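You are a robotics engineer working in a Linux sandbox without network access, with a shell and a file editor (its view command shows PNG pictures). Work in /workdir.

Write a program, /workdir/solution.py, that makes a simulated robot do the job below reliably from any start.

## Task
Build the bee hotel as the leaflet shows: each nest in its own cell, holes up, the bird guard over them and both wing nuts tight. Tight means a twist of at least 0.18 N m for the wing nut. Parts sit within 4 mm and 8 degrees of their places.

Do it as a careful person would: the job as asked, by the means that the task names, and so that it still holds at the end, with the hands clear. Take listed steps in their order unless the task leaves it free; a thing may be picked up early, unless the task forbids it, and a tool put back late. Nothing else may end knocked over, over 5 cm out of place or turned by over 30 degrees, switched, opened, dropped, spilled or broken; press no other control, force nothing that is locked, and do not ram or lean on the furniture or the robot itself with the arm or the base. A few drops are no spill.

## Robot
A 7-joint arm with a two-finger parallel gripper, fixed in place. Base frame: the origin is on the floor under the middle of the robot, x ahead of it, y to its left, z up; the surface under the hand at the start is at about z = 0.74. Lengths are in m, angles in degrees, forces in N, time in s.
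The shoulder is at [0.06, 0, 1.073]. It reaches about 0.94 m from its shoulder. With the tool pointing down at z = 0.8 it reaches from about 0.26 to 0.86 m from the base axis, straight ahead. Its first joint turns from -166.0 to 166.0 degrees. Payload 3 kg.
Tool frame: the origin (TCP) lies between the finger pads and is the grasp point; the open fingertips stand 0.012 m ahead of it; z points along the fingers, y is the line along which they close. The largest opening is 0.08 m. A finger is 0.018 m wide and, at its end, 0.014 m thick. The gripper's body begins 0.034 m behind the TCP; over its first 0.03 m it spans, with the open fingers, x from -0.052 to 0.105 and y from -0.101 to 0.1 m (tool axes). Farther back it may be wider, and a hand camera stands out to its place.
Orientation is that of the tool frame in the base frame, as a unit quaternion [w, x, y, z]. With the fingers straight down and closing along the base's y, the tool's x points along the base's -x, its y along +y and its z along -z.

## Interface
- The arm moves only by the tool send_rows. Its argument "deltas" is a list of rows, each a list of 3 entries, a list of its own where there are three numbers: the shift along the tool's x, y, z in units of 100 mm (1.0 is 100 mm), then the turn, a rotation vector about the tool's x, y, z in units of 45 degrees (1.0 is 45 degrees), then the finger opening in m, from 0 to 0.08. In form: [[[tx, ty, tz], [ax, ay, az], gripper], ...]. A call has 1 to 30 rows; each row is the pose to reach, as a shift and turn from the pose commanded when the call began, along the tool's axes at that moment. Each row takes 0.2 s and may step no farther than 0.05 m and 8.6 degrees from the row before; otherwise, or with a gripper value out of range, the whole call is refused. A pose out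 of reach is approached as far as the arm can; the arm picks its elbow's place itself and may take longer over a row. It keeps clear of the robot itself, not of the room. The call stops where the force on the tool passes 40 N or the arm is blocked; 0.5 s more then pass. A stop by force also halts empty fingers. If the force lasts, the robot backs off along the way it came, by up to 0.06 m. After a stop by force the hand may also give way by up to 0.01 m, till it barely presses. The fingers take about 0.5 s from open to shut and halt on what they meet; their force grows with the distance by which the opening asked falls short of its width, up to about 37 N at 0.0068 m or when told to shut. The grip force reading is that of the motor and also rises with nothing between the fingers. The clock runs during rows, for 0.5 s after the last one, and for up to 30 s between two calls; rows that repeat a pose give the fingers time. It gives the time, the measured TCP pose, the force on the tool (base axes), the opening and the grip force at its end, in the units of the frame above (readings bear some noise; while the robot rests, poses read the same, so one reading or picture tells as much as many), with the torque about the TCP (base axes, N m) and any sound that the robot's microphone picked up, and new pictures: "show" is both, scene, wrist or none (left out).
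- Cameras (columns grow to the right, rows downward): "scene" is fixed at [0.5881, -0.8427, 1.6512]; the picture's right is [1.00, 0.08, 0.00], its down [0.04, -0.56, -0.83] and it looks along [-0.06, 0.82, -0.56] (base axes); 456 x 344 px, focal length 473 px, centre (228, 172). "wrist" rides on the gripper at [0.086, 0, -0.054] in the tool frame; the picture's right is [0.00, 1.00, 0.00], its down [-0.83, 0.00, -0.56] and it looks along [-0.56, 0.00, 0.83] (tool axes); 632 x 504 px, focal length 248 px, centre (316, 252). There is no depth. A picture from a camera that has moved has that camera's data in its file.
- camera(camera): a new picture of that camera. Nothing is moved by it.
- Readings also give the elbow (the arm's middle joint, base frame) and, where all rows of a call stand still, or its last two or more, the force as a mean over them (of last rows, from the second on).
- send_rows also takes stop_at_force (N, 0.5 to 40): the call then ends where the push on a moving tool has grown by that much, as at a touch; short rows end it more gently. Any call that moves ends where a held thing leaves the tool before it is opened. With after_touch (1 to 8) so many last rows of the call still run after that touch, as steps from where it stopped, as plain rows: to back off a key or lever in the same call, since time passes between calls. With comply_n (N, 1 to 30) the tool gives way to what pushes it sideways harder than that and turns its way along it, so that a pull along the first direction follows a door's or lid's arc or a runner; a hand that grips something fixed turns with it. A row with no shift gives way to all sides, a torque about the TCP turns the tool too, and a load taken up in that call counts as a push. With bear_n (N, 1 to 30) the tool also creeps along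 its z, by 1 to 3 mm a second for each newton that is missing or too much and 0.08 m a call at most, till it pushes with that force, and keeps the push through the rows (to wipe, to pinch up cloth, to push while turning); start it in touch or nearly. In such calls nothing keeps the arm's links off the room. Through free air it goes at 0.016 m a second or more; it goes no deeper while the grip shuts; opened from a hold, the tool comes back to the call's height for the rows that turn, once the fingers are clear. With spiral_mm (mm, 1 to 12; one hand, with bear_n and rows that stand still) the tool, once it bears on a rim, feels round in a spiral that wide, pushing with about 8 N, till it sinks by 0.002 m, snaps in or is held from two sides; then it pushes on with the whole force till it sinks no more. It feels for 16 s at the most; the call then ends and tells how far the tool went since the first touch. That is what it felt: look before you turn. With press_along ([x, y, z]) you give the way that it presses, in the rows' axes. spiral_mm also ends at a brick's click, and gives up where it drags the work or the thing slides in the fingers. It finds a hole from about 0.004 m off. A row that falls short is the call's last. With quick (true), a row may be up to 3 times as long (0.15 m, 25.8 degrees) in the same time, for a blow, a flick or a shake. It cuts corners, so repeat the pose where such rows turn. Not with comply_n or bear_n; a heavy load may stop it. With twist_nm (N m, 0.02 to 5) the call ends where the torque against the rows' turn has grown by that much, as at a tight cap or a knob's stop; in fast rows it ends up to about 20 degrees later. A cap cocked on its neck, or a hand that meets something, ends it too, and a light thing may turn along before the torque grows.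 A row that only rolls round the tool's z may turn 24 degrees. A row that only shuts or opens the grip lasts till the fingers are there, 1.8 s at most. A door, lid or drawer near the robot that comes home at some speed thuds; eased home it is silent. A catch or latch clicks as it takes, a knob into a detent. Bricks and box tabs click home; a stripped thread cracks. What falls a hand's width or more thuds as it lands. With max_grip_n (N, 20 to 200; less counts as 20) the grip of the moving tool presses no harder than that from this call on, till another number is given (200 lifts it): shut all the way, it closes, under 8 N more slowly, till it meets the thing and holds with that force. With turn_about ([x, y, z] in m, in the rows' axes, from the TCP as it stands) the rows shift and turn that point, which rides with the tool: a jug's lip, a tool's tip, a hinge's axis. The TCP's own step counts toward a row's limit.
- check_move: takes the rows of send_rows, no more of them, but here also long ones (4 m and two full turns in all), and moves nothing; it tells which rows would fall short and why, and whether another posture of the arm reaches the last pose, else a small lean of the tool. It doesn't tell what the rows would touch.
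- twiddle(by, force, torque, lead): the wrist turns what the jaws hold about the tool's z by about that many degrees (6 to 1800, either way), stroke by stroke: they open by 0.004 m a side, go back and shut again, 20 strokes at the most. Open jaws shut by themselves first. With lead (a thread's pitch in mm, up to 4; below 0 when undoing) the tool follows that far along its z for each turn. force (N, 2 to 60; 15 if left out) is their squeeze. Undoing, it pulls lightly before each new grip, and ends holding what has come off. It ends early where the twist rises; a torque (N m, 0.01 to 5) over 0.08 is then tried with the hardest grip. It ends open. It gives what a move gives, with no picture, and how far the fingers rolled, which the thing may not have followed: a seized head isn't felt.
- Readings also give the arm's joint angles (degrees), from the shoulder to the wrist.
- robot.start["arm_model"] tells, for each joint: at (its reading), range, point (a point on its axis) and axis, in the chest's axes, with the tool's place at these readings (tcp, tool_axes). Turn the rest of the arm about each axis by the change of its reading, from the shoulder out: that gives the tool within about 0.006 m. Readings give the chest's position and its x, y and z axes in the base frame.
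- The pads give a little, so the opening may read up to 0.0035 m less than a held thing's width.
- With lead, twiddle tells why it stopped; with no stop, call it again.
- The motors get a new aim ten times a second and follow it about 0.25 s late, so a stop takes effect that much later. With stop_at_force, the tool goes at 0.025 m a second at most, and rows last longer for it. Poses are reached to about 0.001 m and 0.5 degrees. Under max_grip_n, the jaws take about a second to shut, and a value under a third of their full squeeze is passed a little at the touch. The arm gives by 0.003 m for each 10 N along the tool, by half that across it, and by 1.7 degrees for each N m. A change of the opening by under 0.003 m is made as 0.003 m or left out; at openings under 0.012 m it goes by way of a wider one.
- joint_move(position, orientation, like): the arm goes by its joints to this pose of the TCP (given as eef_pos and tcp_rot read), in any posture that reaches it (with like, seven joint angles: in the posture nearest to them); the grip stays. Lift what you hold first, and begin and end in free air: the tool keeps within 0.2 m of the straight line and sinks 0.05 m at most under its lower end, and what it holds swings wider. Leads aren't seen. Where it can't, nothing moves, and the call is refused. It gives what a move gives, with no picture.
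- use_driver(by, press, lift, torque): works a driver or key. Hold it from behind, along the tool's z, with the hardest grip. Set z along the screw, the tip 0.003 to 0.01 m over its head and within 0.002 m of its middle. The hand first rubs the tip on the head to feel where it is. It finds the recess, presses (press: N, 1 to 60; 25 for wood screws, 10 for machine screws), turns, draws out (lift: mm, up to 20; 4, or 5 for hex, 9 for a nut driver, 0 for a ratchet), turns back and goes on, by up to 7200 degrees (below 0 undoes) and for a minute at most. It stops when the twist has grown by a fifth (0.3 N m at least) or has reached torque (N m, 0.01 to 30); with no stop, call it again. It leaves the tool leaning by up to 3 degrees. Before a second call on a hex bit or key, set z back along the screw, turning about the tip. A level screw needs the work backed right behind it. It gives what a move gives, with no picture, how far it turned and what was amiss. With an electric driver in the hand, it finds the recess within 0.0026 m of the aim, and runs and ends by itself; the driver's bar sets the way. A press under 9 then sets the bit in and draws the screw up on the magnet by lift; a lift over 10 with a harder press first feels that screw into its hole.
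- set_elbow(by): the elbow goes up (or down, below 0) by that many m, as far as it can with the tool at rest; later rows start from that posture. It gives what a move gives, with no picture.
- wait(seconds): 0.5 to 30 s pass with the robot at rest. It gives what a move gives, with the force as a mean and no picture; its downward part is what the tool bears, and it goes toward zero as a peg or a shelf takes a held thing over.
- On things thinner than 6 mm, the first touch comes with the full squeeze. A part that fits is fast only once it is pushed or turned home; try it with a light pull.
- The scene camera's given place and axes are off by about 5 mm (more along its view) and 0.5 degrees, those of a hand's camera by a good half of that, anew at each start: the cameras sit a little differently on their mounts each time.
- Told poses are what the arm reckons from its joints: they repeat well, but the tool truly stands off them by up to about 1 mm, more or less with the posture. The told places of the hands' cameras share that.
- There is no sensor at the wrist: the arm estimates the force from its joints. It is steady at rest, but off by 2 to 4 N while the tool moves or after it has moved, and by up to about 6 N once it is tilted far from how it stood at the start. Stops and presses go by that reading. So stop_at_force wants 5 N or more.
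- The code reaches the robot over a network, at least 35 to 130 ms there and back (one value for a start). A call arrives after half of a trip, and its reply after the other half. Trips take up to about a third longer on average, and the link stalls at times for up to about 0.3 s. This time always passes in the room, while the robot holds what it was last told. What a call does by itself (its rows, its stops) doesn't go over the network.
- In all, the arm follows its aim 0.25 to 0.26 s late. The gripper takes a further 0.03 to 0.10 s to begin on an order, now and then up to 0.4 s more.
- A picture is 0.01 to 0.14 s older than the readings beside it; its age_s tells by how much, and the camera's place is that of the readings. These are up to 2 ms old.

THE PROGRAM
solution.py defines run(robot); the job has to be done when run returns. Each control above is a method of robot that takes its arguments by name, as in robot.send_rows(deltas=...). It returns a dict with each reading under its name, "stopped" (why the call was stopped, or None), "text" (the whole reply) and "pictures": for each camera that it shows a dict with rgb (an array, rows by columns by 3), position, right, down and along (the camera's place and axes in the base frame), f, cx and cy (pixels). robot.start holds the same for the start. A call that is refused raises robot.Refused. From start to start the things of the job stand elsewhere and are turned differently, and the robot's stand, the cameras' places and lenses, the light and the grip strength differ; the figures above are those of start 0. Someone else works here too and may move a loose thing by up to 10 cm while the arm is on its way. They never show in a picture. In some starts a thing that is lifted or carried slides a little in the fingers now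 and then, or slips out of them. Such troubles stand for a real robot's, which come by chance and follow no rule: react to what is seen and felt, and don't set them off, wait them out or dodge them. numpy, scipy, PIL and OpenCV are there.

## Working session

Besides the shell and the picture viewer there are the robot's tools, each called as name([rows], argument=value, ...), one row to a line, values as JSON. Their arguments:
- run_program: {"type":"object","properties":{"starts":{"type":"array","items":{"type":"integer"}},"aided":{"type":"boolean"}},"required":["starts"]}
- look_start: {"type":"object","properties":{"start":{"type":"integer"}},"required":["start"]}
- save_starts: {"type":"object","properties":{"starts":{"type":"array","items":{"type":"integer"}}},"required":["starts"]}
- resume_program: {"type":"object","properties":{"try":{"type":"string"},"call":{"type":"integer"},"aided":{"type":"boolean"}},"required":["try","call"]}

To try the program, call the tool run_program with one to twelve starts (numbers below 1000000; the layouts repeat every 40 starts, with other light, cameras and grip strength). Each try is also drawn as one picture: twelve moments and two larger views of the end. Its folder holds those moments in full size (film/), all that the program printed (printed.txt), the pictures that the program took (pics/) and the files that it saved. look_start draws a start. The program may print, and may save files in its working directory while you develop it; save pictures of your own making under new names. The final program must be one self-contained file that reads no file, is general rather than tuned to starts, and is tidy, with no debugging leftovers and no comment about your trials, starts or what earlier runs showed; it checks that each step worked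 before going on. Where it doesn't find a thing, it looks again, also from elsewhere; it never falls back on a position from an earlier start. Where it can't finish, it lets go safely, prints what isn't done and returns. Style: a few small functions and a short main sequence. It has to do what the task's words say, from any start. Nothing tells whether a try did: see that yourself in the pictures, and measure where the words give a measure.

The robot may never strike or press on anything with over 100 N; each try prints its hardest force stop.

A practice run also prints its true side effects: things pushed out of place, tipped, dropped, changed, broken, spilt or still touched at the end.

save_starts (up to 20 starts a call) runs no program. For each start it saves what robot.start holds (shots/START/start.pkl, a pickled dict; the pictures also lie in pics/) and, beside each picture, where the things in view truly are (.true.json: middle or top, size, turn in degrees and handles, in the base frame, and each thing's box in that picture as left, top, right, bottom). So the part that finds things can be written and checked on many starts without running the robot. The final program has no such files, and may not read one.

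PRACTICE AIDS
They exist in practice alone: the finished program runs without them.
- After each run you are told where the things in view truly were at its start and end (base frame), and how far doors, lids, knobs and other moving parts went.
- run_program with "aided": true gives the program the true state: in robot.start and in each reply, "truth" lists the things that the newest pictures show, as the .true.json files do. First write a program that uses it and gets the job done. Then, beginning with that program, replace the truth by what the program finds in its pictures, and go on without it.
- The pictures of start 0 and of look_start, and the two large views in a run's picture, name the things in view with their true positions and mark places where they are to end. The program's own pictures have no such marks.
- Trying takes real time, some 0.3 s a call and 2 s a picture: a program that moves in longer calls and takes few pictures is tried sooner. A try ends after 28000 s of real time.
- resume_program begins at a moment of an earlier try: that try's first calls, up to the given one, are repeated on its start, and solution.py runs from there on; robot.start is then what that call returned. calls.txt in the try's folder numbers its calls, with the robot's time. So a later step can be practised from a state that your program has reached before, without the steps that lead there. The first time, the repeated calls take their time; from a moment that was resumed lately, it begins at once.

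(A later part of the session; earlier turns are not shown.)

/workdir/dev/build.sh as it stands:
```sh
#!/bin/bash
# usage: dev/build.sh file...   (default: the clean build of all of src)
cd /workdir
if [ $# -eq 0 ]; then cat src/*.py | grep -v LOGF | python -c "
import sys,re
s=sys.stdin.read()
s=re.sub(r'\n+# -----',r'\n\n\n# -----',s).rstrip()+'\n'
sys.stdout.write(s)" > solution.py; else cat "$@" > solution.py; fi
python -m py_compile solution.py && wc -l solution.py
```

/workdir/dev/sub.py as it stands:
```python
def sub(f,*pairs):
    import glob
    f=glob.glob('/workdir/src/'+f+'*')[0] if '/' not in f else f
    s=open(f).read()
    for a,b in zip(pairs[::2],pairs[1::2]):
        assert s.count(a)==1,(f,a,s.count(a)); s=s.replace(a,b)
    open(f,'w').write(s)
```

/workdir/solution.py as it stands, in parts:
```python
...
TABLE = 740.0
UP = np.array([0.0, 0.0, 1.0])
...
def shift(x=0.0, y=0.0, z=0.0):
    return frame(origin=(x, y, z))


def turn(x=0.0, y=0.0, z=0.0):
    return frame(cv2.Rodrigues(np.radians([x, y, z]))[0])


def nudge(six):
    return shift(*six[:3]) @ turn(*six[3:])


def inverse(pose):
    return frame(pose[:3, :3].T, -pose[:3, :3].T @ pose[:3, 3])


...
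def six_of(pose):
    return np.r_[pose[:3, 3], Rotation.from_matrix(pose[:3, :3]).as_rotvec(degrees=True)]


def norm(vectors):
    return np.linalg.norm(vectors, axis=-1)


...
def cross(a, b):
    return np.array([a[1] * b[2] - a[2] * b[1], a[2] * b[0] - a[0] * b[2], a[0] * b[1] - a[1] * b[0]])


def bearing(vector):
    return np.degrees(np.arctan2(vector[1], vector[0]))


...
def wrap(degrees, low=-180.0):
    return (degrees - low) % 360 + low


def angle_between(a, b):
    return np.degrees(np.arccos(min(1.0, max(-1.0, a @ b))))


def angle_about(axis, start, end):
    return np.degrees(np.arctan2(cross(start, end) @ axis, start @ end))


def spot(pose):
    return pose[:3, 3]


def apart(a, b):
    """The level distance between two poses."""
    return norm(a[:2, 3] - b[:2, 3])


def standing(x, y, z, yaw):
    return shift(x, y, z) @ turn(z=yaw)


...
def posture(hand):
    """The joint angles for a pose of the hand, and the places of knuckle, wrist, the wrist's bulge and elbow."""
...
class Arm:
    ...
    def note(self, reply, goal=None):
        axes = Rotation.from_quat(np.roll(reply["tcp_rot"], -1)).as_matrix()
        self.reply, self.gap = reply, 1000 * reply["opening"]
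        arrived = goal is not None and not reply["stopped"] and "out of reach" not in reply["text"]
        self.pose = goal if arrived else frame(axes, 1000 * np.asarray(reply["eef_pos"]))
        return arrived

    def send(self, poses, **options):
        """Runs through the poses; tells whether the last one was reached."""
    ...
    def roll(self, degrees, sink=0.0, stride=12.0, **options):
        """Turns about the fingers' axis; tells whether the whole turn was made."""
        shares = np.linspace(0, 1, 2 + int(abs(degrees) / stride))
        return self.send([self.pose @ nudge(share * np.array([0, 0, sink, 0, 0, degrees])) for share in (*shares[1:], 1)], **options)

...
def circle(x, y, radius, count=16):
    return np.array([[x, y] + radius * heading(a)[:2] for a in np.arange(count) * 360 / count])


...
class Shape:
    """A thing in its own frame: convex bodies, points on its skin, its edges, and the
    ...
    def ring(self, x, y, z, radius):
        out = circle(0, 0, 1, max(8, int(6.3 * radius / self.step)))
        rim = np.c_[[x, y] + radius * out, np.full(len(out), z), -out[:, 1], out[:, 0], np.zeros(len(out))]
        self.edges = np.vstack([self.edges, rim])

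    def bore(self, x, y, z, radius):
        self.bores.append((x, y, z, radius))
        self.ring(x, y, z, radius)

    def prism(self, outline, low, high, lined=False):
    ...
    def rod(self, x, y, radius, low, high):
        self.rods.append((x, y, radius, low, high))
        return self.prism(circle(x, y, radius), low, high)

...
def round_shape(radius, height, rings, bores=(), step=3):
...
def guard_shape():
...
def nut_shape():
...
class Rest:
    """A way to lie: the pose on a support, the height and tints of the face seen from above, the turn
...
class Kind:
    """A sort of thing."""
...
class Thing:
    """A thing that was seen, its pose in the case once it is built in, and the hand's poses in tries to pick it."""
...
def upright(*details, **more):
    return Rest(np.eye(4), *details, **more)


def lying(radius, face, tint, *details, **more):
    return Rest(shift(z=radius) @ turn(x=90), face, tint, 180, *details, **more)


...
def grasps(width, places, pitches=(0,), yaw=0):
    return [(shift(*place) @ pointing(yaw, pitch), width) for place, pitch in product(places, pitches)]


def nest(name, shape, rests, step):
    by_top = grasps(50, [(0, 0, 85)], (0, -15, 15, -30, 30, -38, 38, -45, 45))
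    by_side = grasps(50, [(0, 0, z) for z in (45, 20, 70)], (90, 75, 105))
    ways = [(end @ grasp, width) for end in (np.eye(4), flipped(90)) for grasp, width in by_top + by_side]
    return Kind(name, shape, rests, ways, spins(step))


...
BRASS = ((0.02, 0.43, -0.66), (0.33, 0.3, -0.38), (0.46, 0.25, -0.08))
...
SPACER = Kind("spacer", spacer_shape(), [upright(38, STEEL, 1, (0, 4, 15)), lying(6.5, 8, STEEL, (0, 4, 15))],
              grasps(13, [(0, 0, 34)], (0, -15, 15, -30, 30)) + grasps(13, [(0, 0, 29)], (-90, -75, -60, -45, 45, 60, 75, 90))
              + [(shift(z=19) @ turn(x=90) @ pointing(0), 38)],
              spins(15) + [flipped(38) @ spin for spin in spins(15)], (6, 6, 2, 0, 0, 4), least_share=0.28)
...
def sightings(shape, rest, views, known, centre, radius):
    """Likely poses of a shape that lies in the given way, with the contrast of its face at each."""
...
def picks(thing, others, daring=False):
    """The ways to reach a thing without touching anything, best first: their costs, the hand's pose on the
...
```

```bash
cd /workdir && python - <<'E'
import sys
sys.path.insert(0,'dev')
from sub import sub
sub('b_','''    joints = [bearing(out), 75.4 - np.degrees(upper), 0.0, np.degrees(upper - lower) + 14.6, angle_about(fore, cross(UP, out), hinge),
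              angle_between(fore, fingers), wrap(angle_about(fingers, -across, hand[:3, 0]), -225)]
''','''    joints = [bearing(out), 75.4 - np.degrees(upper), 0.0, np.degrees(upper - lower) + 14.6,
              angle_about(fore, cross(UP, out), hinge), angle_between(fore, fingers),
              wrap(angle_about(fingers, -across, hand[:3, 0]), -225)]
''','''        quaternion = np.roll(Rotation.from_matrix(goal[:3, :3]).as_quat(), 1)
        self.note(self.robot.joint_move(position=list(spot(goal) / 1000), orientation=list(quaternion), like=list(posture(goal)[0])))
''','''        quaternion, joints = np.roll(Rotation.from_matrix(goal[:3, :3]).as_quat(), 1), posture(goal)[0]
        self.note(self.robot.joint_move(position=list(spot(goal) / 1000), orientation=list(quaternion), like=list(joints)))
''','''        shares = np.linspace(0, 1, 2 + int(abs(degrees) / stride))
        return self.send([self.pose @ nudge(share * np.array([0, 0, sink, 0, 0, degrees])) for share in (*shares[1:], 1)], **options)
''','''        whole, shares = np.array([0, 0, sink, 0, 0, degrees]), np.linspace(0, 1, 2 + int(abs(degrees) / stride))
        return self.send([self.pose @ nudge(share * whole) for share in (*shares[1:], 1)], **options)
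''')
sub('e_','''        kind.spare_grasps += grasps(50, [(s * 17, 0, 83)], (s * 38, s * 45)) + grasps(70, [(s * 3, s * 3, 83)], (s * 38, s * 45), 45)
''','''        kind.spare_grasps += grasps(50, [(s * 17, 0, 83)], (s * 38, s * 45))
        kind.spare_grasps += grasps(70, [(s * 3, s * 3, 83)], (s * 38, s * 45), 45)
''','''LOG = nest("nest log", log_shape(), [upright(90, (0.46, 0.36, -0.16), 60), lying(25, 32, (-0.88, 0.55, -0.23), (0,), (0, 180), 0.4)], 15)
''','''LOG = nest("nest log", log_shape(),
           [upright(90, (0.46, 0.36, -0.16), 60), lying(25, 32, (-0.88, 0.55, -0.23), (0,), (0, 180), 0.4)], 15)
''','''REED = nest("reed bundle", round_shape(25, 75, [(0, 25), (75, 25), (85, 24.2)]).rod(0, 0, 24.2, 75, 85).prism(circle(0, 0, 14), 85, 90),
''','''REED = nest("reed bundle", reed_shape(),
''','''GUARD = Kind("bird guard", guard_shape(), [upright(5.7, (-0.19, 0.59, -0.27), 180, levels) for levels in ((0,), (10, 25, 60, 95, 125))],
''','''GUARD = Kind("bird guard", guard_shape(),
             [upright(5.7, (-0.19, 0.59, -0.27), 180, levels) for levels in ((0,), (10, 25, 60, 95, 125))],
''','''NUT = Kind("wing nut", nut_shape(), [upright(12.3, BRASS, 1, (0, 15, 21), range(0, 180, 30)), lying(8.5, 10, BRASS, (0, 4, 15), (0, 180)),
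                                     Rest(shift(z=13.8) @ turn(x=123), 9, BRASS, 180, (0, 4, 15), (0, 180))],
''','''NUT = Kind("wing nut", nut_shape(),
           [upright(12.3, BRASS, 1, (0, 15, 21), range(0, 180, 30)), lying(8.5, 10, BRASS, (0, 4, 15), (0, 180)),
            Rest(shift(z=13.8) @ turn(x=123), 9, BRASS, 180, (0, 4, 15), (0, 180))],
''')
sub('c_','''def round_shape(radius, height, rings, bores=(), step=3):
    shape = Shape(step).rod(0, 0, radius, 0, height)
    for z, r in rings:
        shape.ring(0, 0, z, r)
    for x, y, r in bores:
        shape.bore(x, y, height, r)
    return shape


def log_shape():
    log = round_shape(25, 90, [(0, 25), (90, 23.3)], [(0, 0, 2.6)])
    log.bores += [(x, y, 90, 2.6) for x, y in circle(0, 0, 13.5, 6)]
    return log
''','''def reed_shape():
    reed = Shape(3).rod(0, 0, 25, 0, 75).rod(0, 0, 24.2, 75, 85).prism(circle(0, 0, 14), 85, 90)
    for z, radius in ((0, 25), (75, 25), (85, 24.2)):
        reed.ring(0, 0, z, radius)
    return reed


def log_shape():
    log = Shape(3).rod(0, 0, 25, 0, 90)
    log.ring(0, 0, 0, 25)
    log.ring(0, 0, 90, 23.3)
    log.bore(0, 0, 90, 2.6)
    log.bores += [(x, y, 90, 2.6) for x, y in circle(0, 0, 13.5, 6)]
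    return log
''')
sub('f_','''    places = np.c_[dice.normal(centre[:2], max(60, 0.75 * norm(corners).max()), (count, 2)), dice.uniform(-80, 130, count).clip(0)]
''','''    scatter = max(60, 0.75 * norm(corners).max())
    places = np.c_[dice.normal(centre[:2], scatter, (count, 2)), dice.uniform(-80, 130, count).clip(0)]
''','''    for rest in kind.rests:
        for pose, contrast in sightings(''','''    for rest in kind.rests:
        steady = rest is kind.rests[0] or kind is SPACER
        slacks = [kind.slack, *kind.upsets] if steady else [(10, 10, 0, 0, 0, 6), (8, 8, 10, 12, 12, 5)]
        for pose, contrast in sightings(''','''            slacks = [kind.slack, *kind.upsets] if rest is kind.rests[0] or kind is SPACER else [(10, 10, 0, 0, 0, 6), (8, 8, 10, 12, 12, 5)]
''','')
sub('g_','''        if (thing.fallen or apart(goal, thing.pose) > 70) and picks(Thing(kind, standing(*spot(goal)[:2], TABLE, bearing(goal[:3, 0]))), others):
''','''        settled = Thing(kind, standing(*spot(goal)[:2], TABLE, bearing(goal[:3, 0])))
        if (thing.fallen or apart(goal, thing.pose) > 70) and picks(settled, others):
''')
sub('i_','''        if attempt > 1 and max(apart(bench.arm.pose, hand), *abs(six_of(inverse(bench.arm.pose) @ hand)[3:])) < 0.3 * (attempt + 1):
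''','''        miss = max(apart(bench.arm.pose, hand), *abs(six_of(inverse(bench.arm.pose) @ hand)[3:]))
        if attempt > 1 and miss < 0.3 * (attempt + 1):
''')
E
grep -n round_shape src/*.py; dev/build.sh; awk 'length>130' solution.py | wc -l; python - <<'E'
import ast,re
s=open('/workdir/solution.py').read(); t=ast.parse(s)
names=[n.name for n in ast.walk(t) if isinstance(n,(ast.FunctionDef,ast.ClassDef))]+[x.id for n in t.body if isinstance(n,ast.Assign) for tg in n.targets for x in ast.walk(tg) if isinstance(x,ast.Name)]
print([n for n in set(names) if len(re.findall(r'\b'+n+r'\b',s))<2])
for f in ast.walk(t):
    if isinstance(f,ast.FunctionDef):
        st={x.id for x in ast.walk(f) if isinstance(x,ast.Name) and isinstance(x.ctx,ast.Store)}|{a.arg for a in f.args.args}
        ld={x.id for x in ast.walk(f) if isinstance(x,ast.Name) and isinstance(x.ctx,ast.Load)}
        if st-ld-{'_','self'}: print(f.name,st-ld)
E
cp -r src dev/src_ctx11a
```

```text
1655 solution.py
0
['run']
```

run_program(starts=[93,95,96,97,98,99,133,173])

```text
start 93: the program ran to its end; ended at 1070 s after 575 calls; force stops 0; side effects: none; picture: runs/055_start93/film.png
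truly, at the start (base frame, m): bee hotel case middle [0.397, 0.575, 0.814], turned -51.0 degrees; long divider middle [0.507, 0.331, 0.79], turned -40.0 degrees; short divider middle [0.446, 0.301, 0.79], turned -40.0 degrees; spacer middle [0.509, 0.289, 0.774], turned -51.0 degrees; short divider middle [0.408, 0.257, 0.79], turned -40.0 degrees; spacer middle [0.242, 0.4, 0.759], turned 88.0 degrees; pale nest block middle [0.27, 0.789, 0.785], turned -139.0 degrees; reed bundle middle [0.107, 0.755, 0.785], turned 81.0 degrees; red nest block middle [-0.078, 0.796, 0.785], turned -30.0 degrees; grey nest block middle [0.063, 0.631, 0.785], turned 24.0 degrees; brown nest block middle [0.148, 0.837, 0.785], turned -112.0 degrees; reed bundle middle [0.218, 0.728, 0.785], turned 60.0 degrees; nest log middle [0.183, 0.52, 0.785], turned 127.0 degrees; bird guard middle [0.668, 0.389, 0.748], turned -52.0 degrees; wing nut middle [0.565, 0.201, 0.772], turned -40.0 degrees; wing nut middle [0.527, 0.156, 0.772], turned -40.0 degrees
truly, at the end (base frame, m): bee hotel case middle [0.397, 0.576, 0.814], turned -50.0 degrees; long divider middle [0.37, 0.553, 0.788], turned -50.0 degrees; short divider middle [0.389, 0.531, 0.788], turned 40.0 degrees; spacer middle [0.417, 0.592, 0.842], turned 164.0 degrees; short divider middle [0.352, 0.576, 0.788], turned -141.0 degrees; spacer middle [0.322, 0.514, 0.842], turned 102.0 degrees; pale nest block middle [0.356, 0.616, 0.798], turned -50.0 degrees; reed bundle middle [0.393, 0.571, 0.798], turned 165.0 degrees; red nest block middle [0.43, 0.527, 0.798], turned -51.0 degrees; grey nest block middle [0.311, 0.58, 0.798], turned 40.0 degrees; brown nest block middle [0.346, 0.535, 0.798], turned 40.0 degrees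; reed bundle middle [0.059, 0.661, 0.764], turned 83.0 degrees; nest log middle [0.442, 0.611, 0.798], turned 80.0 degrees; bird guard middle [0.668, 0.389, 0.748], turned -52.0 degrees; wing nut middle [0.565, 0.201, 0.772], turned -40.0 degrees; wing nut middle [0.527, 0.156, 0.772], turned -40.0 degrees
Not finished: the reed bundle is not where it was. Not built in: bird guard, reed bundle, wing nut, wing nut.

start 95: the program ran to its end; ended at 841 s after 461 calls; force stops 0; side effects: none; picture: runs/055_start95/film.png
truly, at the start (base frame, m): bee hotel case middle [0.479, 0.433, 0.814], turned -41.0 degrees; long divider middle [0.636, 0.152, 0.79], turned -46.0 degrees; short divider middle [0.571, 0.13, 0.79], turned -46.0 degrees; spacer middle [0.766, 0.132, 0.759], turned -49.0 degrees; short divider middle [0.53, 0.089, 0.79], turned -46.0 degrees; spacer middle [0.598, 0.061, 0.774], turned 116.0 degrees; pale nest block middle [0.275, 0.314, 0.785], turned 19.0 degrees; reed bundle middle [0.363, 0.631, 0.785], turned 81.0 degrees; red nest block middle [0.396, 0.792, 0.785], turned 116.0 degrees; grey nest block middle [0.157, 0.47, 0.785], turned -38.0 degrees; brown nest block middle [0.492, 0.742, 0.785], turned 49.0 degrees; reed bundle middle [0.063, 0.613, 0.785], turned -161.0 degrees; nest log middle [0.407, 0.265, 0.785], turned -48.0 degrees; bird guard middle [0.704, 0.251, 0.748], turned -45.0 degrees; wing nut middle [0.679, 0.017, 0.772], turned -46.0 degrees; wing nut middle [0.638, -0.023, 0.772], turned -46.0 degrees
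truly, at the end (base frame, m): bee hotel case middle [0.479, 0.432, 0.814], turned -41.0 degrees; long divider middle [0.456, 0.405, 0.788], turned -41.0 degrees; short divider middle [0.434, 0.425, 0.788], turned -131.0 degrees; short divider middle [0.478, 0.387, 0.788], turned -131.0 degrees; spacer middle [0.415, 0.359, 0.842], turned 164.0 degrees; pale nest block middle [0.432, 0.465, 0.798], turned 49.0 degrees; reed bundle middle [0.477, 0.427, 0.798], turned 179.0 degrees; red nest block middle [0.518, 0.389, 0.798], turned -131.0 degrees; grey nest block middle [0.394, 0.422, 0.798], turned -41.0 degrees; brown nest block middle [0.437, 0.383, 0.798], turned -41.0 degrees; reed bundle middle [0.479, 0.345, 0.798], turned 145.0 degrees; nest log middle [0.517, 0.475, 0.798], turned -53.0 degrees; bird guard middle [0.455, 0.405, 0.869], turned -41.0 degrees; wing nut middle [0.415, 0.359, 0.888], turned -58.0 degrees; wing nut middle [0.496, 0.451, 0.888], turned 99.0 degrees; leaflet middle [0.713, 0.544, 0.873], turned -40.0 degrees
The bee hotel is built and both wing nuts are tight.

start 96: the program ran to its end; ended at 836 s after 459 calls; force stops 0; side effects: none; picture: runs/055_start96/film.png
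truly, at the start (base frame, m): bee hotel case middle [0.49, 0.479, 0.814], turned -33.0 degrees; long divider middle [0.603, 0.238, 0.79], turned -40.0 degrees; short divider middle [0.541, 0.209, 0.79], turned -40.0 degrees; spacer middle [0.382, 0.243, 0.759], turned 157.0 degrees; short divider middle [0.504, 0.165, 0.79], turned -40.0 degrees; spacer middle [0.465, 0.118, 0.746], turned -41.0 degrees; pale nest block middle [0.389, 0.711, 0.785], turned 4.0 degrees; reed bundle middle [0.061, 0.618, 0.785], turned 27.0 degrees; red nest block middle [0.258, 0.408, 0.785], turned 135.0 degrees; grey nest block middle [0.314, 0.64, 0.785], turned -55.0 degrees; brown nest block middle [0.233, 0.782, 0.785], turned 15.0 degrees; reed bundle middle [0.362, 0.305, 0.785], turned 168.0 degrees; nest log middle [0.09, 0.714, 0.785], turned 60.0 degrees; bird guard middle [0.805, 0.322, 0.748], turned -80.0 degrees; wing nut middle [0.661, 0.109, 0.772], turned -40.0 degrees; wing nut middle [0.624, 0.064, 0.772], turned -40.0 degrees
truly, at the end (base frame, m): bee hotel case middle [0.49, 0.478, 0.814], turned -33.0 degrees; long divider middle [0.471, 0.449, 0.788], turned -33.0 degrees; spacer middle [0.438, 0.397, 0.842], turned 155.0 degrees; short divider middle [0.495, 0.433, 0.788], turned -123.0 degrees; spacer middle [0.504, 0.5, 0.842], turned 48.0 degrees; pale nest block middle [0.438, 0.504, 0.798], turned 57.0 degrees; reed bundle middle [0.487, 0.474, 0.798], turned 100.0 degrees; red nest block middle [0.536, 0.441, 0.798], turned 147.0 degrees; grey nest block middle [0.406, 0.455, 0.798], turned -122.0 degrees; brown nest block middle [0.455, 0.424, 0.798], turned -123.0 degrees; reed bundle middle [0.505, 0.392, 0.798], turned 175.0 degrees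; nest log middle [0.523, 0.525, 0.798], turned 12.0 degrees; bird guard middle [0.471, 0.449, 0.869], turned -33.0 degrees; wing nut middle [0.438, 0.397, 0.888], turned -66.0 degrees; wing nut middle [0.504, 0.5, 0.888], turned -53.0 degrees; leaflet middle [0.646, 0.737, 0.873], turned -42.0 degrees
The bee hotel is built and both wing nuts are tight.

start 97: the program ran to its end; ended at 793 s after 456 calls; force stops 0; side effects: none; picture: runs/055_start97/film.png
truly, at the start (base frame, m): bee hotel case middle [0.397, 0.346, 0.814], turned 146.0 degrees; long divider middle [0.626, 0.151, 0.79], turned -49.0 degrees; short divider middle [0.561, 0.131, 0.79], turned -49.0 degrees; spacer middle [0.418, 0.128, 0.759], turned -133.0 degrees; short divider middle [0.518, 0.093, 0.79], turned -49.0 degrees; spacer middle [0.663, 0.26, 0.762], turned 113.0 degrees; pale nest block middle [0.304, 0.58, 0.785], turned -163.0 degrees; reed bundle middle [0.113, 0.489, 0.785], turned 33.0 degrees; red nest block middle [0.149, 0.618, 0.785], turned 87.0 degrees; grey nest block middle [0.225, 0.662, 0.785], turned 25.0 degrees; brown nest block middle [0.037, 0.638, 0.785], turned 146.0 degrees; reed bundle middle [0.21, 0.451, 0.785], turned -118.0 degrees; nest log middle [0.431, 0.657, 0.785], turned -20.0 degrees; bird guard middle [0.704, 0.251, 0.748], turned -45.0 degrees; wing nut middle [0.664, 0.014, 0.772], turned -49.0 degrees; wing nut middle [0.621, -0.024, 0.772], turned -49.0 degrees
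truly, at the end (base frame, m): bee hotel case middle [0.397, 0.346, 0.814], turned 146.0 degrees; long divider middle [0.416, 0.376, 0.788], turned -34.0 degrees; short divider middle [0.393, 0.392, 0.788], turned -124.0 degrees; short divider middle [0.441, 0.36, 0.788], turned -124.0 degrees; spacer middle [0.382, 0.325, 0.842], turned 125.0 degrees; pale nest block middle [0.448, 0.319, 0.798], turned -124.0 degrees; reed bundle middle [0.4, 0.351, 0.798], turned -15.0 degrees; red nest block middle [0.353, 0.384, 0.798], turned 56.0 degrees; grey nest block middle [0.481, 0.367, 0.798], turned 56.0 degrees; brown nest block middle [0.432, 0.399, 0.798], turned 56.0 degrees; reed bundle middle [0.385, 0.43, 0.798], turned -137.0 degrees; nest log middle [0.365, 0.297, 0.798], turned -34.0 degrees; bird guard middle [0.416, 0.376, 0.869], turned -34.0 degrees; wing nut middle [0.45, 0.426, 0.888], turned -57.0 degrees; wing nut middle [0.382, 0.325, 0.888], turned 106.0 degrees; divider board middle [0.6, 0.088, 0.754], turned -49.0 degrees
The bee hotel is built and both wing nuts are tight.

start 98: the program ran to its end; ended at 806 s after 465 calls; force stops 0; side effects: none; picture: runs/055_start98/film.png
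truly, at the start (base frame, m): bee hotel case middle [0.483, 0.438, 0.814], turned -45.0 degrees; long divider middle [0.604, 0.231, 0.79], turned -39.0 degrees; short divider middle [0.543, 0.2, 0.79], turned -39.0 degrees; spacer middle [0.687, -0.021, 0.759], turned 120.0 degrees; short divider middle [0.507, 0.155, 0.79], turned -39.0 degrees; spacer middle [0.624, 0.313, 0.759], turned -129.0 degrees; pale nest block middle [0.343, 0.31, 0.785], turned -93.0 degrees; reed bundle middle [0.097, 0.648, 0.785], turned 77.0 degrees; red nest block middle [0.183, 0.479, 0.785], turned -92.0 degrees; grey nest block middle [0.417, 0.706, 0.785], turned 103.0 degrees; brown nest block middle [0.655, 0.495, 0.785], turned -136.0 degrees; reed bundle middle [0.271, 0.398, 0.785], turned -58.0 degrees; nest log middle [0.227, 0.699, 0.785], turned 80.0 degrees; bird guard middle [0.846, 0.259, 0.748], turned -19.0 degrees; wing nut middle [0.665, 0.103, 0.772], turned -39.0 degrees; wing nut middle [0.629, 0.058, 0.772], turned -39.0 degrees
truly, at the end (base frame, m): bee hotel case middle [0.483, 0.439, 0.814], turned -45.0 degrees; long divider middle [0.458, 0.413, 0.788], turned -45.0 degrees; short divider middle [0.438, 0.434, 0.788], turned -135.0 degrees; spacer middle [0.416, 0.37, 0.842], turned 160.0 degrees; short divider middle [0.479, 0.393, 0.788], turned -135.0 degrees; pale nest block middle [0.439, 0.474, 0.798], turned -45.0 degrees; reed bundle middle [0.48, 0.433, 0.798], turned 137.0 degrees; red nest block middle [0.519, 0.392, 0.798], turned -44.0 degrees; grey nest block middle [0.397, 0.433, 0.798], turned 135.0 degrees; brown nest block middle [0.437, 0.392, 0.798], turned -135.0 degrees; reed bundle middle [0.479, 0.35, 0.798], turned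 -72.0 degrees; nest log middle [0.523, 0.479, 0.798], turned 30.0 degrees; bird guard middle [0.458, 0.414, 0.869], turned -45.0 degrees; wing nut middle [0.415, 0.37, 0.888], turned -66.0 degrees; wing nut middle [0.501, 0.457, 0.888], turned 89.0 degrees; leaflet middle [0.676, 0.696, 0.873], turned -45.0 degrees
The bee hotel is built and both wing nuts are tight.

start 99: the program ran to its end; ended at 2661 s after 1419 calls; force stops 0; side effects: hotel reeds0 on the floor; picture: runs/055_start99/film.png
truly, at the start (base frame, m): bee hotel case middle [0.407, 0.443, 0.814], turned -119.0 degrees; long divider middle [0.503, 0.191, 0.79], turned -42.0 degrees; short divider middle [0.44, 0.164, 0.79], turned -42.0 degrees; spacer middle [0.548, 0.25, 0.746], turned -113.0 degrees; short divider middle [0.401, 0.121, 0.79], turned -42.0 degrees; spacer middle [0.531, -0.063, 0.759], turned -125.0 degrees; pale nest block middle [0.293, 0.309, 0.785], turned -44.0 degrees; reed bundle middle [0.064, 0.455, 0.785], turned -149.0 degrees; red nest block middle [0.299, 0.741, 0.785], turned -61.0 degrees; grey nest block middle [0.252, 0.555, 0.785], turned -81.0 degrees; brown nest block middle [0.063, 0.584, 0.785], turned -104.0 degrees; reed bundle middle [-0.032, 0.564, 0.785], turned -55.0 degrees; nest log middle [0.141, 0.393, 0.785], turned -2.0 degrees; bird guard middle [0.672, 0.237, 0.748], turned -19.0 degrees; wing nut middle [0.556, 0.058, 0.772], turned -42.0 degrees; wing nut middle [0.517, 0.016, 0.772], turned -42.0 degrees
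truly, at the end (base frame, m): bee hotel case middle [0.407, 0.442, 0.814], turned -119.0 degrees; long divider middle [0.376, 0.46, 0.788], turned -119.0 degrees; short divider middle [0.362, 0.434, 0.788], turned -29.0 degrees; spacer middle [0.43, 0.43, 0.842], turned -110.0 degrees; short divider middle [0.39, 0.485, 0.788], turned -29.0 degrees; spacer middle [0.322, 0.49, 0.842], turned -54.0 degrees; pale nest block middle [0.43, 0.497, 0.798], turned -118.0 degrees; reed bundle middle [0.109, 0.573, 0.024], turned -9.0 degrees; red nest block middle [0.374, 0.395, 0.798], turned -118.0 degrees; grey nest block middle [0.379, 0.523, 0.798], turned -119.0 degrees; brown nest block middle [0.35, 0.473, 0.798], turned 61.0 degrees; reed bundle middle [0.403, 0.445, 0.798], turned -83.0 degrees; nest log middle [0.46, 0.414, 0.798], turned -2.0 degrees; bird guard middle [0.672, 0.237, 0.748], turned -19.0 degrees; wing nut middle [0.556, 0.058, 0.772], turned -42.0 degrees; wing nut middle [0.517, 0.016, 0.772], turned -42.0 degrees
solution.py:859: RuntimeWarning: divide by zero encountered in divide
  pixels, along = view.pixels(seen).astype(int), tangents - seen * tangents[..., 2:] / seen[..., 2:]
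solution.py:859: RuntimeWarning: invalid value encountered in divide
  pixels, along = view.pixels(seen).astype(int), tangents - seen * tangents[..., 2:] / seen[..., 2:]
Not finished: the arm did not arrive (out of reach). Not built in: bird guard, reed bundle, wing nut, wing nut.

start 133: the program ran to its end; ended at 762 s after 436 calls; force stops 0; side effects: none; picture: runs/055_start133/film.png
truly, at the start (base frame, m): bee hotel case middle [0.397, 0.575, 0.814], turned -51.0 degrees; long divider middle [0.507, 0.331, 0.79], turned -40.0 degrees; short divider middle [0.446, 0.301, 0.79], turned -40.0 degrees; spacer middle [0.509, 0.289, 0.774], turned -51.0 degrees; short divider middle [0.408, 0.257, 0.79], turned -40.0 degrees; spacer middle [0.242, 0.4, 0.759], turned 88.0 degrees; pale nest block middle [0.27, 0.789, 0.785], turned -139.0 degrees; reed bundle middle [0.107, 0.755, 0.785], turned 81.0 degrees; red nest block middle [-0.078, 0.796, 0.785], turned -30.0 degrees; grey nest block middle [0.063, 0.631, 0.785], turned 24.0 degrees; brown nest block middle [0.148, 0.837, 0.785], turned -112.0 degrees; reed bundle middle [0.218, 0.728, 0.785], turned 60.0 degrees; nest log middle [0.183, 0.52, 0.785], turned 127.0 degrees; bird guard middle [0.668, 0.389, 0.748], turned -52.0 degrees; wing nut middle [0.565, 0.201, 0.772], turned -40.0 degrees; wing nut middle [0.527, 0.156, 0.772], turned -40.0 degrees
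truly, at the end (base frame, m): bee hotel case middle [0.397, 0.575, 0.814], turned -51.0 degrees; long divider middle [0.37, 0.552, 0.788], turned -51.0 degrees; short divider middle [0.351, 0.575, 0.788], turned -141.0 degrees; spacer middle [0.416, 0.591, 0.842], turned -26.0 degrees; short divider middle [0.388, 0.53, 0.788], turned -141.0 degrees; spacer middle [0.322, 0.513, 0.842], turned 96.0 degrees; pale nest block middle [0.356, 0.615, 0.798], turned -51.0 degrees; reed bundle middle [0.393, 0.57, 0.798], turned 151.0 degrees; red nest block middle [0.429, 0.525, 0.798], turned -51.0 degrees; grey nest block middle [0.312, 0.579, 0.798], turned -50.0 degrees; brown nest block middle [0.347, 0.534, 0.798], turned 39.0 degrees; reed bundle middle [0.385, 0.489, 0.798], turned 39.0 degrees; nest log middle [0.443, 0.611, 0.798], turned 82.0 degrees; bird guard middle [0.369, 0.552, 0.869], turned -51.0 degrees; wing nut middle [0.323, 0.514, 0.888], turned -82.0 degrees; wing nut middle [0.417, 0.591, 0.888], turned -79.0 degrees
The bee hotel is built and both wing nuts are tight.

start 173: the program ran to its end; ended at 714 s after 413 calls; force stops 0; side effects: none; picture: runs/055_start173/film.png
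truly, at the start (base frame, m): bee hotel case middle [0.397, 0.575, 0.814], turned -51.0 degrees; long divider middle [0.507, 0.331, 0.79], turned -40.0 degrees; short divider middle [0.446, 0.301, 0.79], turned -40.0 degrees; spacer middle [0.509, 0.289, 0.774], turned -51.0 degrees; short divider middle [0.408, 0.257, 0.79], turned -40.0 degrees; spacer middle [0.242, 0.4, 0.759], turned 88.0 degrees; pale nest block middle [0.27, 0.789, 0.785], turned -139.0 degrees; reed bundle middle [0.107, 0.755, 0.785], turned 81.0 degrees; red nest block middle [-0.078, 0.796, 0.785], turned -30.0 degrees; grey nest block middle [0.063, 0.631, 0.785], turned 24.0 degrees; brown nest block middle [0.148, 0.837, 0.785], turned -112.0 degrees; reed bundle middle [0.218, 0.728, 0.785], turned 60.0 degrees; nest log middle [0.183, 0.52, 0.785], turned 127.0 degrees; bird guard middle [0.668, 0.389, 0.748], turned -52.0 degrees; wing nut middle [0.565, 0.201, 0.772], turned -40.0 degrees; wing nut middle [0.527, 0.156, 0.772], turned -40.0 degrees
truly, at the end (base frame, m): bee hotel case middle [0.397, 0.575, 0.814], turned -50.0 degrees; long divider middle [0.37, 0.552, 0.788], turned -51.0 degrees; short divider middle [0.351, 0.574, 0.788], turned -140.0 degrees; spacer middle [0.416, 0.591, 0.842], turned -26.0 degrees; short divider middle [0.388, 0.53, 0.788], turned -141.0 degrees; spacer middle [0.322, 0.513, 0.842], turned 95.0 degrees; pale nest block middle [0.355, 0.616, 0.798], turned -51.0 degrees; reed bundle middle [0.393, 0.57, 0.798], turned 151.0 degrees; red nest block middle [0.428, 0.526, 0.798], turned -51.0 degrees; grey nest block middle [0.312, 0.578, 0.798], turned 40.0 degrees; brown nest block middle [0.347, 0.533, 0.798], turned 39.0 degrees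; reed bundle middle [0.383, 0.488, 0.798], turned 9.0 degrees; nest log middle [0.441, 0.611, 0.798], turned 81.0 degrees; bird guard middle [0.37, 0.552, 0.869], turned -50.0 degrees; wing nut middle [0.322, 0.513, 0.888], turned -77.0 degrees; wing nut middle [0.416, 0.591, 0.888], turned -68.0 degrees
The bee hotel is built and both wing nuts are tight.
```

```bash
cd /workdir && cat dev/raw.py; awk '{printf "%s:%s:%s ", $1,$2,substr($4,1,4)} NR%24==0{print ""}' runs/055_start93/calls.txt | tail -11; ls runs/055_start93/pics | tail -100 | tr '\n' ' ' | cut -c1-600
```

```text
"""dev/raw.py RUN call... : wrist pictures of a run without instrumentation."""
import sys,glob,cv2,numpy as np
d=glob.glob(f'/workdir/runs/{sys.argv[1]}*')[0]
files=[f for f in sorted(glob.glob(d+'/pics/*_wrist.png')) if not f.endswith('/000_wrist.png')]
cams=[int(l.split()[0]) for l in open(d+'/calls.txt') if l.split()[-1]=='camera']
ims=[]
for a in sys.argv[2:]:
    n=min(cams,key=lambda c:abs(c-int(a))); im=cv2.imread(files[cams.index(n)])[:400,50:580]; im=cv2.resize(im,(424,320),interpolation=cv2.INTER_AREA); cv2.putText(im,f'{n}',(5,25),0,0.8,(0,255,255),2); ims.append(im)
while len(ims)%3: ims.append(ims[0]*0)
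cv2.imwrite('/workdir/view/a.png',np.vstack([np.hstack(ims[i:i+3]) for i in range(0,len(ims),3)]))
313:560.0:send 314:560.2:came 315:573.7:send 316:573.8:came 317:578.8:send 318:581.4:send 319:581.5:came 320:590.8:send 321:590.9:came 322:593.0:send 323:594.6:send 324:594.7:came 325:596.0:send 326:598.8:send 327:600.5:send 328:601.8:send 329:605.1:send 330:608.9:send 331:609.0:came 332:610.4:send 333:610.5:came 334:611.8:send 335:612.8:send 336:613.8:send 
337:615.2:send 338:617.0:send 339:617.2:came 340:622.2:send 341:624.9:send 342:625.0:came 343:628.4:send 344:628.6:came 345:629.6:send 346:630.7:send 347:632.5:send 348:632.6:came 349:636.1:send 350:636.2:came 351:639.6:send 352:639.8:came 353:643.3:send 354:643.4:came 355:648.5:send 356:651.1:send 357:651.2:came 358:654.6:send 359:654.7:came 360:655.8:send 
361:656.8:send 362:658.6:send 363:658.7:came 364:662.2:send 365:662.3:came 366:665.7:send 367:665.8:came 368:669.4:send 369:669.5:came 370:674.7:send 371:677.3:send 372:677.4:came 373:687.5:send 374:688.5:send 375:688.6:came 376:690.7:send 377:692.3:send 378:692.5:came 379:693.7:send 380:696.5:send 381:698.2:send 382:699.5:send 383:701.0:send 384:704.8:send 
385:704.9:came 386:706.2:send 387:706.3:came 388:707.7:send 389:707.8:came 390:709.1:send 391:710.1:send 392:711.5:send 393:712.9:send 394:714.8:send 395:714.9:came 396:720.1:send 397:722.8:send 398:722.9:came 399:733.1:send 400:734.1:send 401:734.2:came 402:736.3:send 403:738.0:send 404:738.1:came 405:739.3:send 406:742.1:send 407:743.9:send 408:745.1:send 
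409:746.6:send 410:750.6:send 411:750.7:came 412:752.0:send 413:752.1:came 414:753.5:send 415:753.6:came 416:754.9:send 417:755.9:send 418:757.1:send 419:758.5:send 420:760.4:send 421:760.5:came 422:765.6:send 423:768.2:send 424:768.3:came 425:778.7:send 426:779.7:send 427:779.8:came 428:780.9:send 429:781.9:send 430:786.7:send 431:786.9:came 432:790.4:send 
433:790.5:came 434:793.9:send 435:794.0:came 436:797.6:send 437:797.7:came 438:802.8:send 439:805.4:send 440:805.5:came 441:815.8:send 442:816.9:send 443:817.0:came 444:819.1:send 445:820.7:send 446:820.8:came 447:822.1:send 448:824.9:send 449:826.6:send 450:827.9:send 451:829.3:send 452:833.1:send 453:833.3:came 454:834.6:send 455:834.7:came 456:836.0:send 
457:836.1:came 458:837.5:send 459:838.5:send 460:839.7:send 461:841.1:send 462:842.8:send 463:842.9:came 464:848.0:send 465:850.6:send 466:850.7:came 467:861.0:send 468:862.0:send 469:862.1:came 470:864.2:send 471:866.0:send 472:866.1:came 473:867.4:send 474:870.2:send 475:871.5:send 476:872.7:send 477:874.1:send 478:875.1:send 479:876.5:send 480:878.0:send 
481:883.0:send 482:883.1:came 483:886.6:send 484:886.7:came 485:890.2:send 486:890.3:came 487:896.9:send 488:899.7:send 489:899.8:came 490:904.9:send 491:907.5:send 492:907.6:came 493:910.9:send 494:911.0:came 495:912.0:send 496:913.0:send 497:917.9:send 498:918.0:came 499:921.5:send 500:921.6:came 501:925.0:send 502:925.1:came 503:930.3:send 504:932.3:send 
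505:932.4:came 506:937.4:send 507:940.1:send 508:940.2:came 509:943.4:send 510:943.5:came 511:946.0:send 512:947.7:send 513:947.8:came 514:948.8:send 515:950.6:send 516:955.7:send 517:957.1:send 518:957.2:came 519:960.7:send 520:960.8:came 521:964.2:send 522:964.4:came 523:969.5:send 524:971.3:send 525:971.5:came 526:976.5:send 527:979.1:send 528:979.2:came 
529:982.6:send 530:982.7:came 531:985.6:send 532:987.4:send 533:987.5:came 534:988.7:send 535:990.5:send 536:995.6:send 537:996.8:send 538:996.9:came 539:1000.4:send 540:1000.5:came 541:1004.0:send 542:1004.1:came 543:1009.4:send 544:1011.2:send 545:1011.4:came 546:1016.5:send 547:1019.3:send 548:1019.4:came 549:1023.0:send 550:1023.1:came 551:1026.0:send 552:1027.6:send 
553:1027.7:came 554:1028.8:send 555:1030.6:send 556:1035.6:send 557:1036.8:send 558:1037.0:came 559:1040.4:send 560:1040.5:came 561:1044.0:send 562:1044.1:came 563:1049.2:send 564:1051.0:send 565:1051.2:came 566:1056.2:send 567:1058.8:send 568:1058.9:came 569:1062.3:send 570:1062.4:came 571:1064.9:send 572:1066.5:send 573:1066.6:came 574:1067.7:send 575:1069.5:send 469_wrist.json 469_wrist.png 472_wrist.json 472_wrist.png 476_wrist.json 476_wrist.png 479_wrist.json 479_wrist.png 481_wrist.json 481_wrist.png 483_wrist.json 483_wrist.png 486_wrist.json 486_wrist.png 489_wrist.json 489_wrist.png 492_wrist.json 492_wrist.png 500_wrist.json 500_wrist.png 502_wrist.json 502_wrist.png 504_wrist.json 504_wrist.png 510_wrist.json 510_wrist.png 513_wrist.json 513_wrist.png 516_wrist.json 516_wrist.png 519_wrist.json 519_wrist.png 530_wrist.json 530_wrist.png 532_wrist.json 532_wrist.png 534_wrist.json 534_wrist.png 537_wrist.json 537_wrist.png 540_wrist.json 540_w
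```

View /workdir/runs/055_start93/film.png

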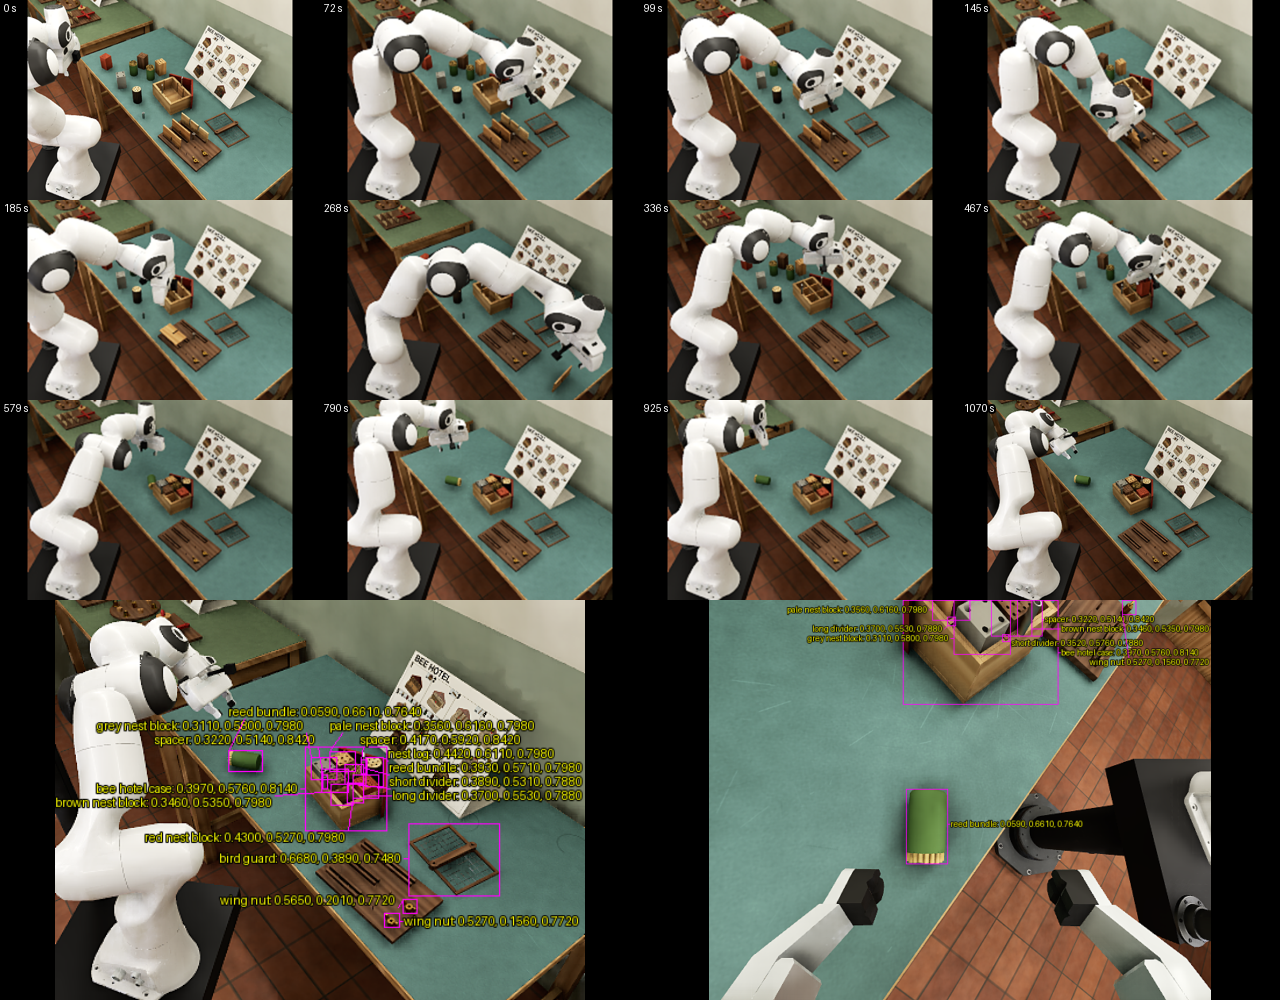

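View /workdir/runs/055_start99/film.png

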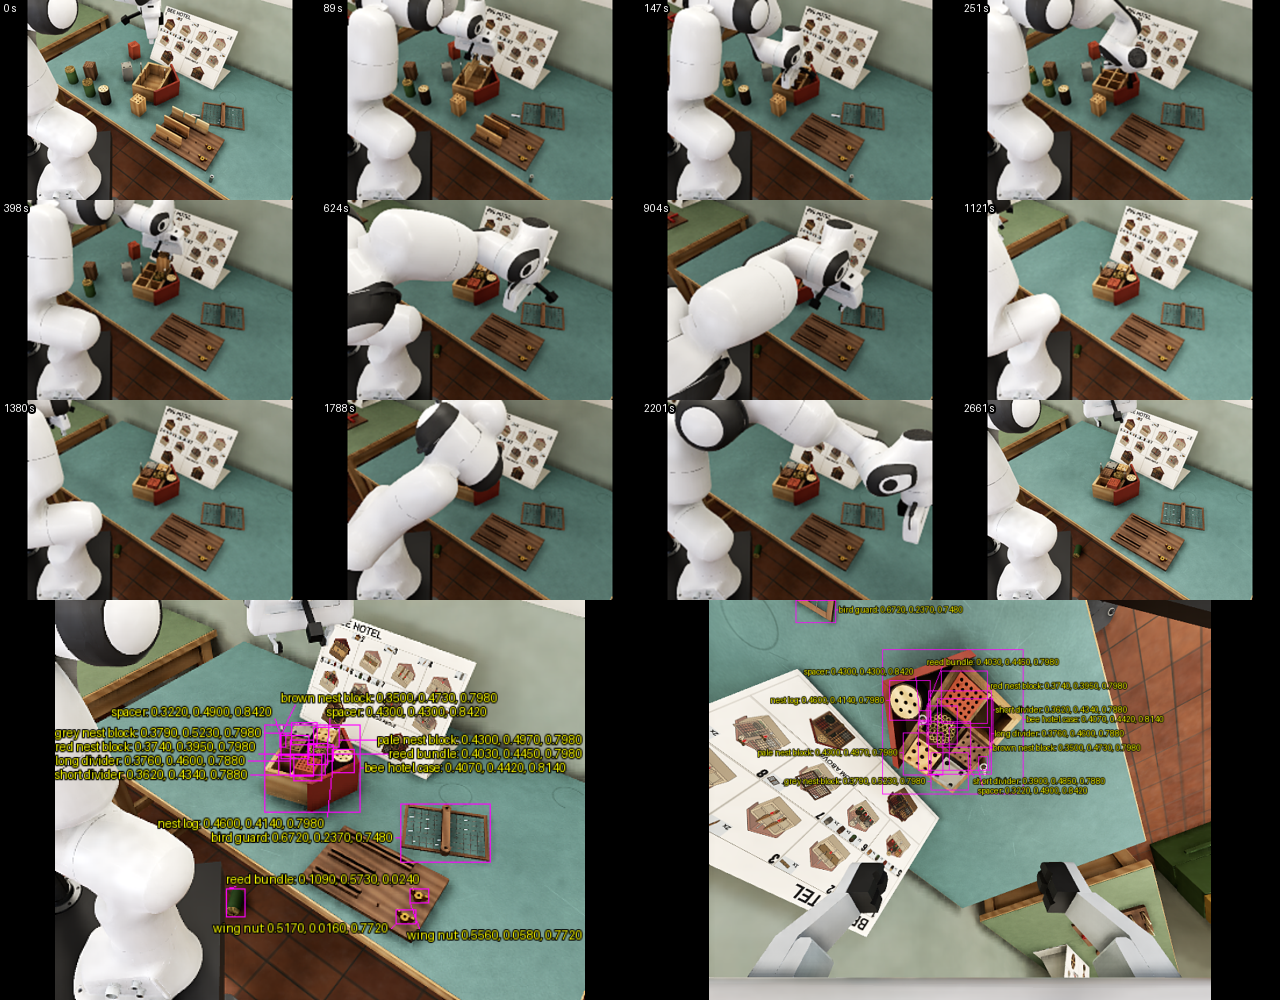

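```bash
cd /workdir && python dev/raw.py 055_start93 316 324 331 333 339 344 350 358 378 385 389 395 && cp view/a.png view/b.png && python dev/raw.py 055_start93 404 411 415 421 427 446 457 463 472 494 513 573; awk '$2>440 && $2<640{printf "%s:%s:%s ", $1,$2,substr($4,1,4)}' runs/055_start99/calls.txt
```

```text
280:441.5:send 281:442.7:send 282:443.8:send 283:448.9:send 284:451.2:send 285:451.3:came 286:452.7:send 287:452.8:came 288:454.1:send 289:459.0:send 290:461.0:send 291:462.1:send 292:463.4:send 293:463.5:came 294:468.2:send 295:468.3:came 296:470.7:send 297:470.9:came 298:472.1:send 299:474.1:send 300:475.2:send 301:476.4:send 302:479.4:send 303:479.5:came 304:481.0:send 305:481.0:came 306:482.3:send 307:482.4:came 308:483.7:send 309:486.6:send 310:487.8:send 311:489.1:send 312:489.2:came 313:494.6:send 314:494.6:came 315:497.1:send 316:497.1:came 317:498.3:send 318:500.3:send 319:501.9:send 320:503.0:send 321:504.0:send 322:505.1:send 323:506.5:send 324:510.3:send 325:510.3:came 326:513.7:send 327:513.7:came 328:517.1:send 329:517.2:came 330:530.7:send 331:531.8:send 332:531.9:came 333:535.3:send 334:535.3:came 335:538.7:send 336:538.8:came 337:549.9:send 338:550.1:came 339:551.9:send 340:551.9:came 341:553.7:send 342:553.7:came 343:555.5:send 344:555.6:came 345:557.4:send 346:557.4:came 347:559.2:send 348:559.3:came 349:561.0:send 350:561.1:came 351:562.9:send 352:562.9:came 353:571.4:send 354:571.5:came 355:574.9:send 356:575.0:came 357:578.4:send 358:578.4:came 359:591.9:send 360:595.6:send 361:595.7:came 362:597.5:send 363:597.5:came 364:599.3:send 365:599.3:came 366:601.1:send 367:601.2:came 368:603.0:send 369:603.0:came 370:604.8:send 371:604.8:came 372:606.6:send 373:606.6:came 374:608.4:send 375:608.5:came 376:616.7:send 377:616.8:came 378:620.2:send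 379:620.2:came 380:623.6:send 381:623.7:came 382:634.4:send 383:634.5:came 384:636.5:send 385:636.5:came 386:638.5:send 387:638.5:came 
```

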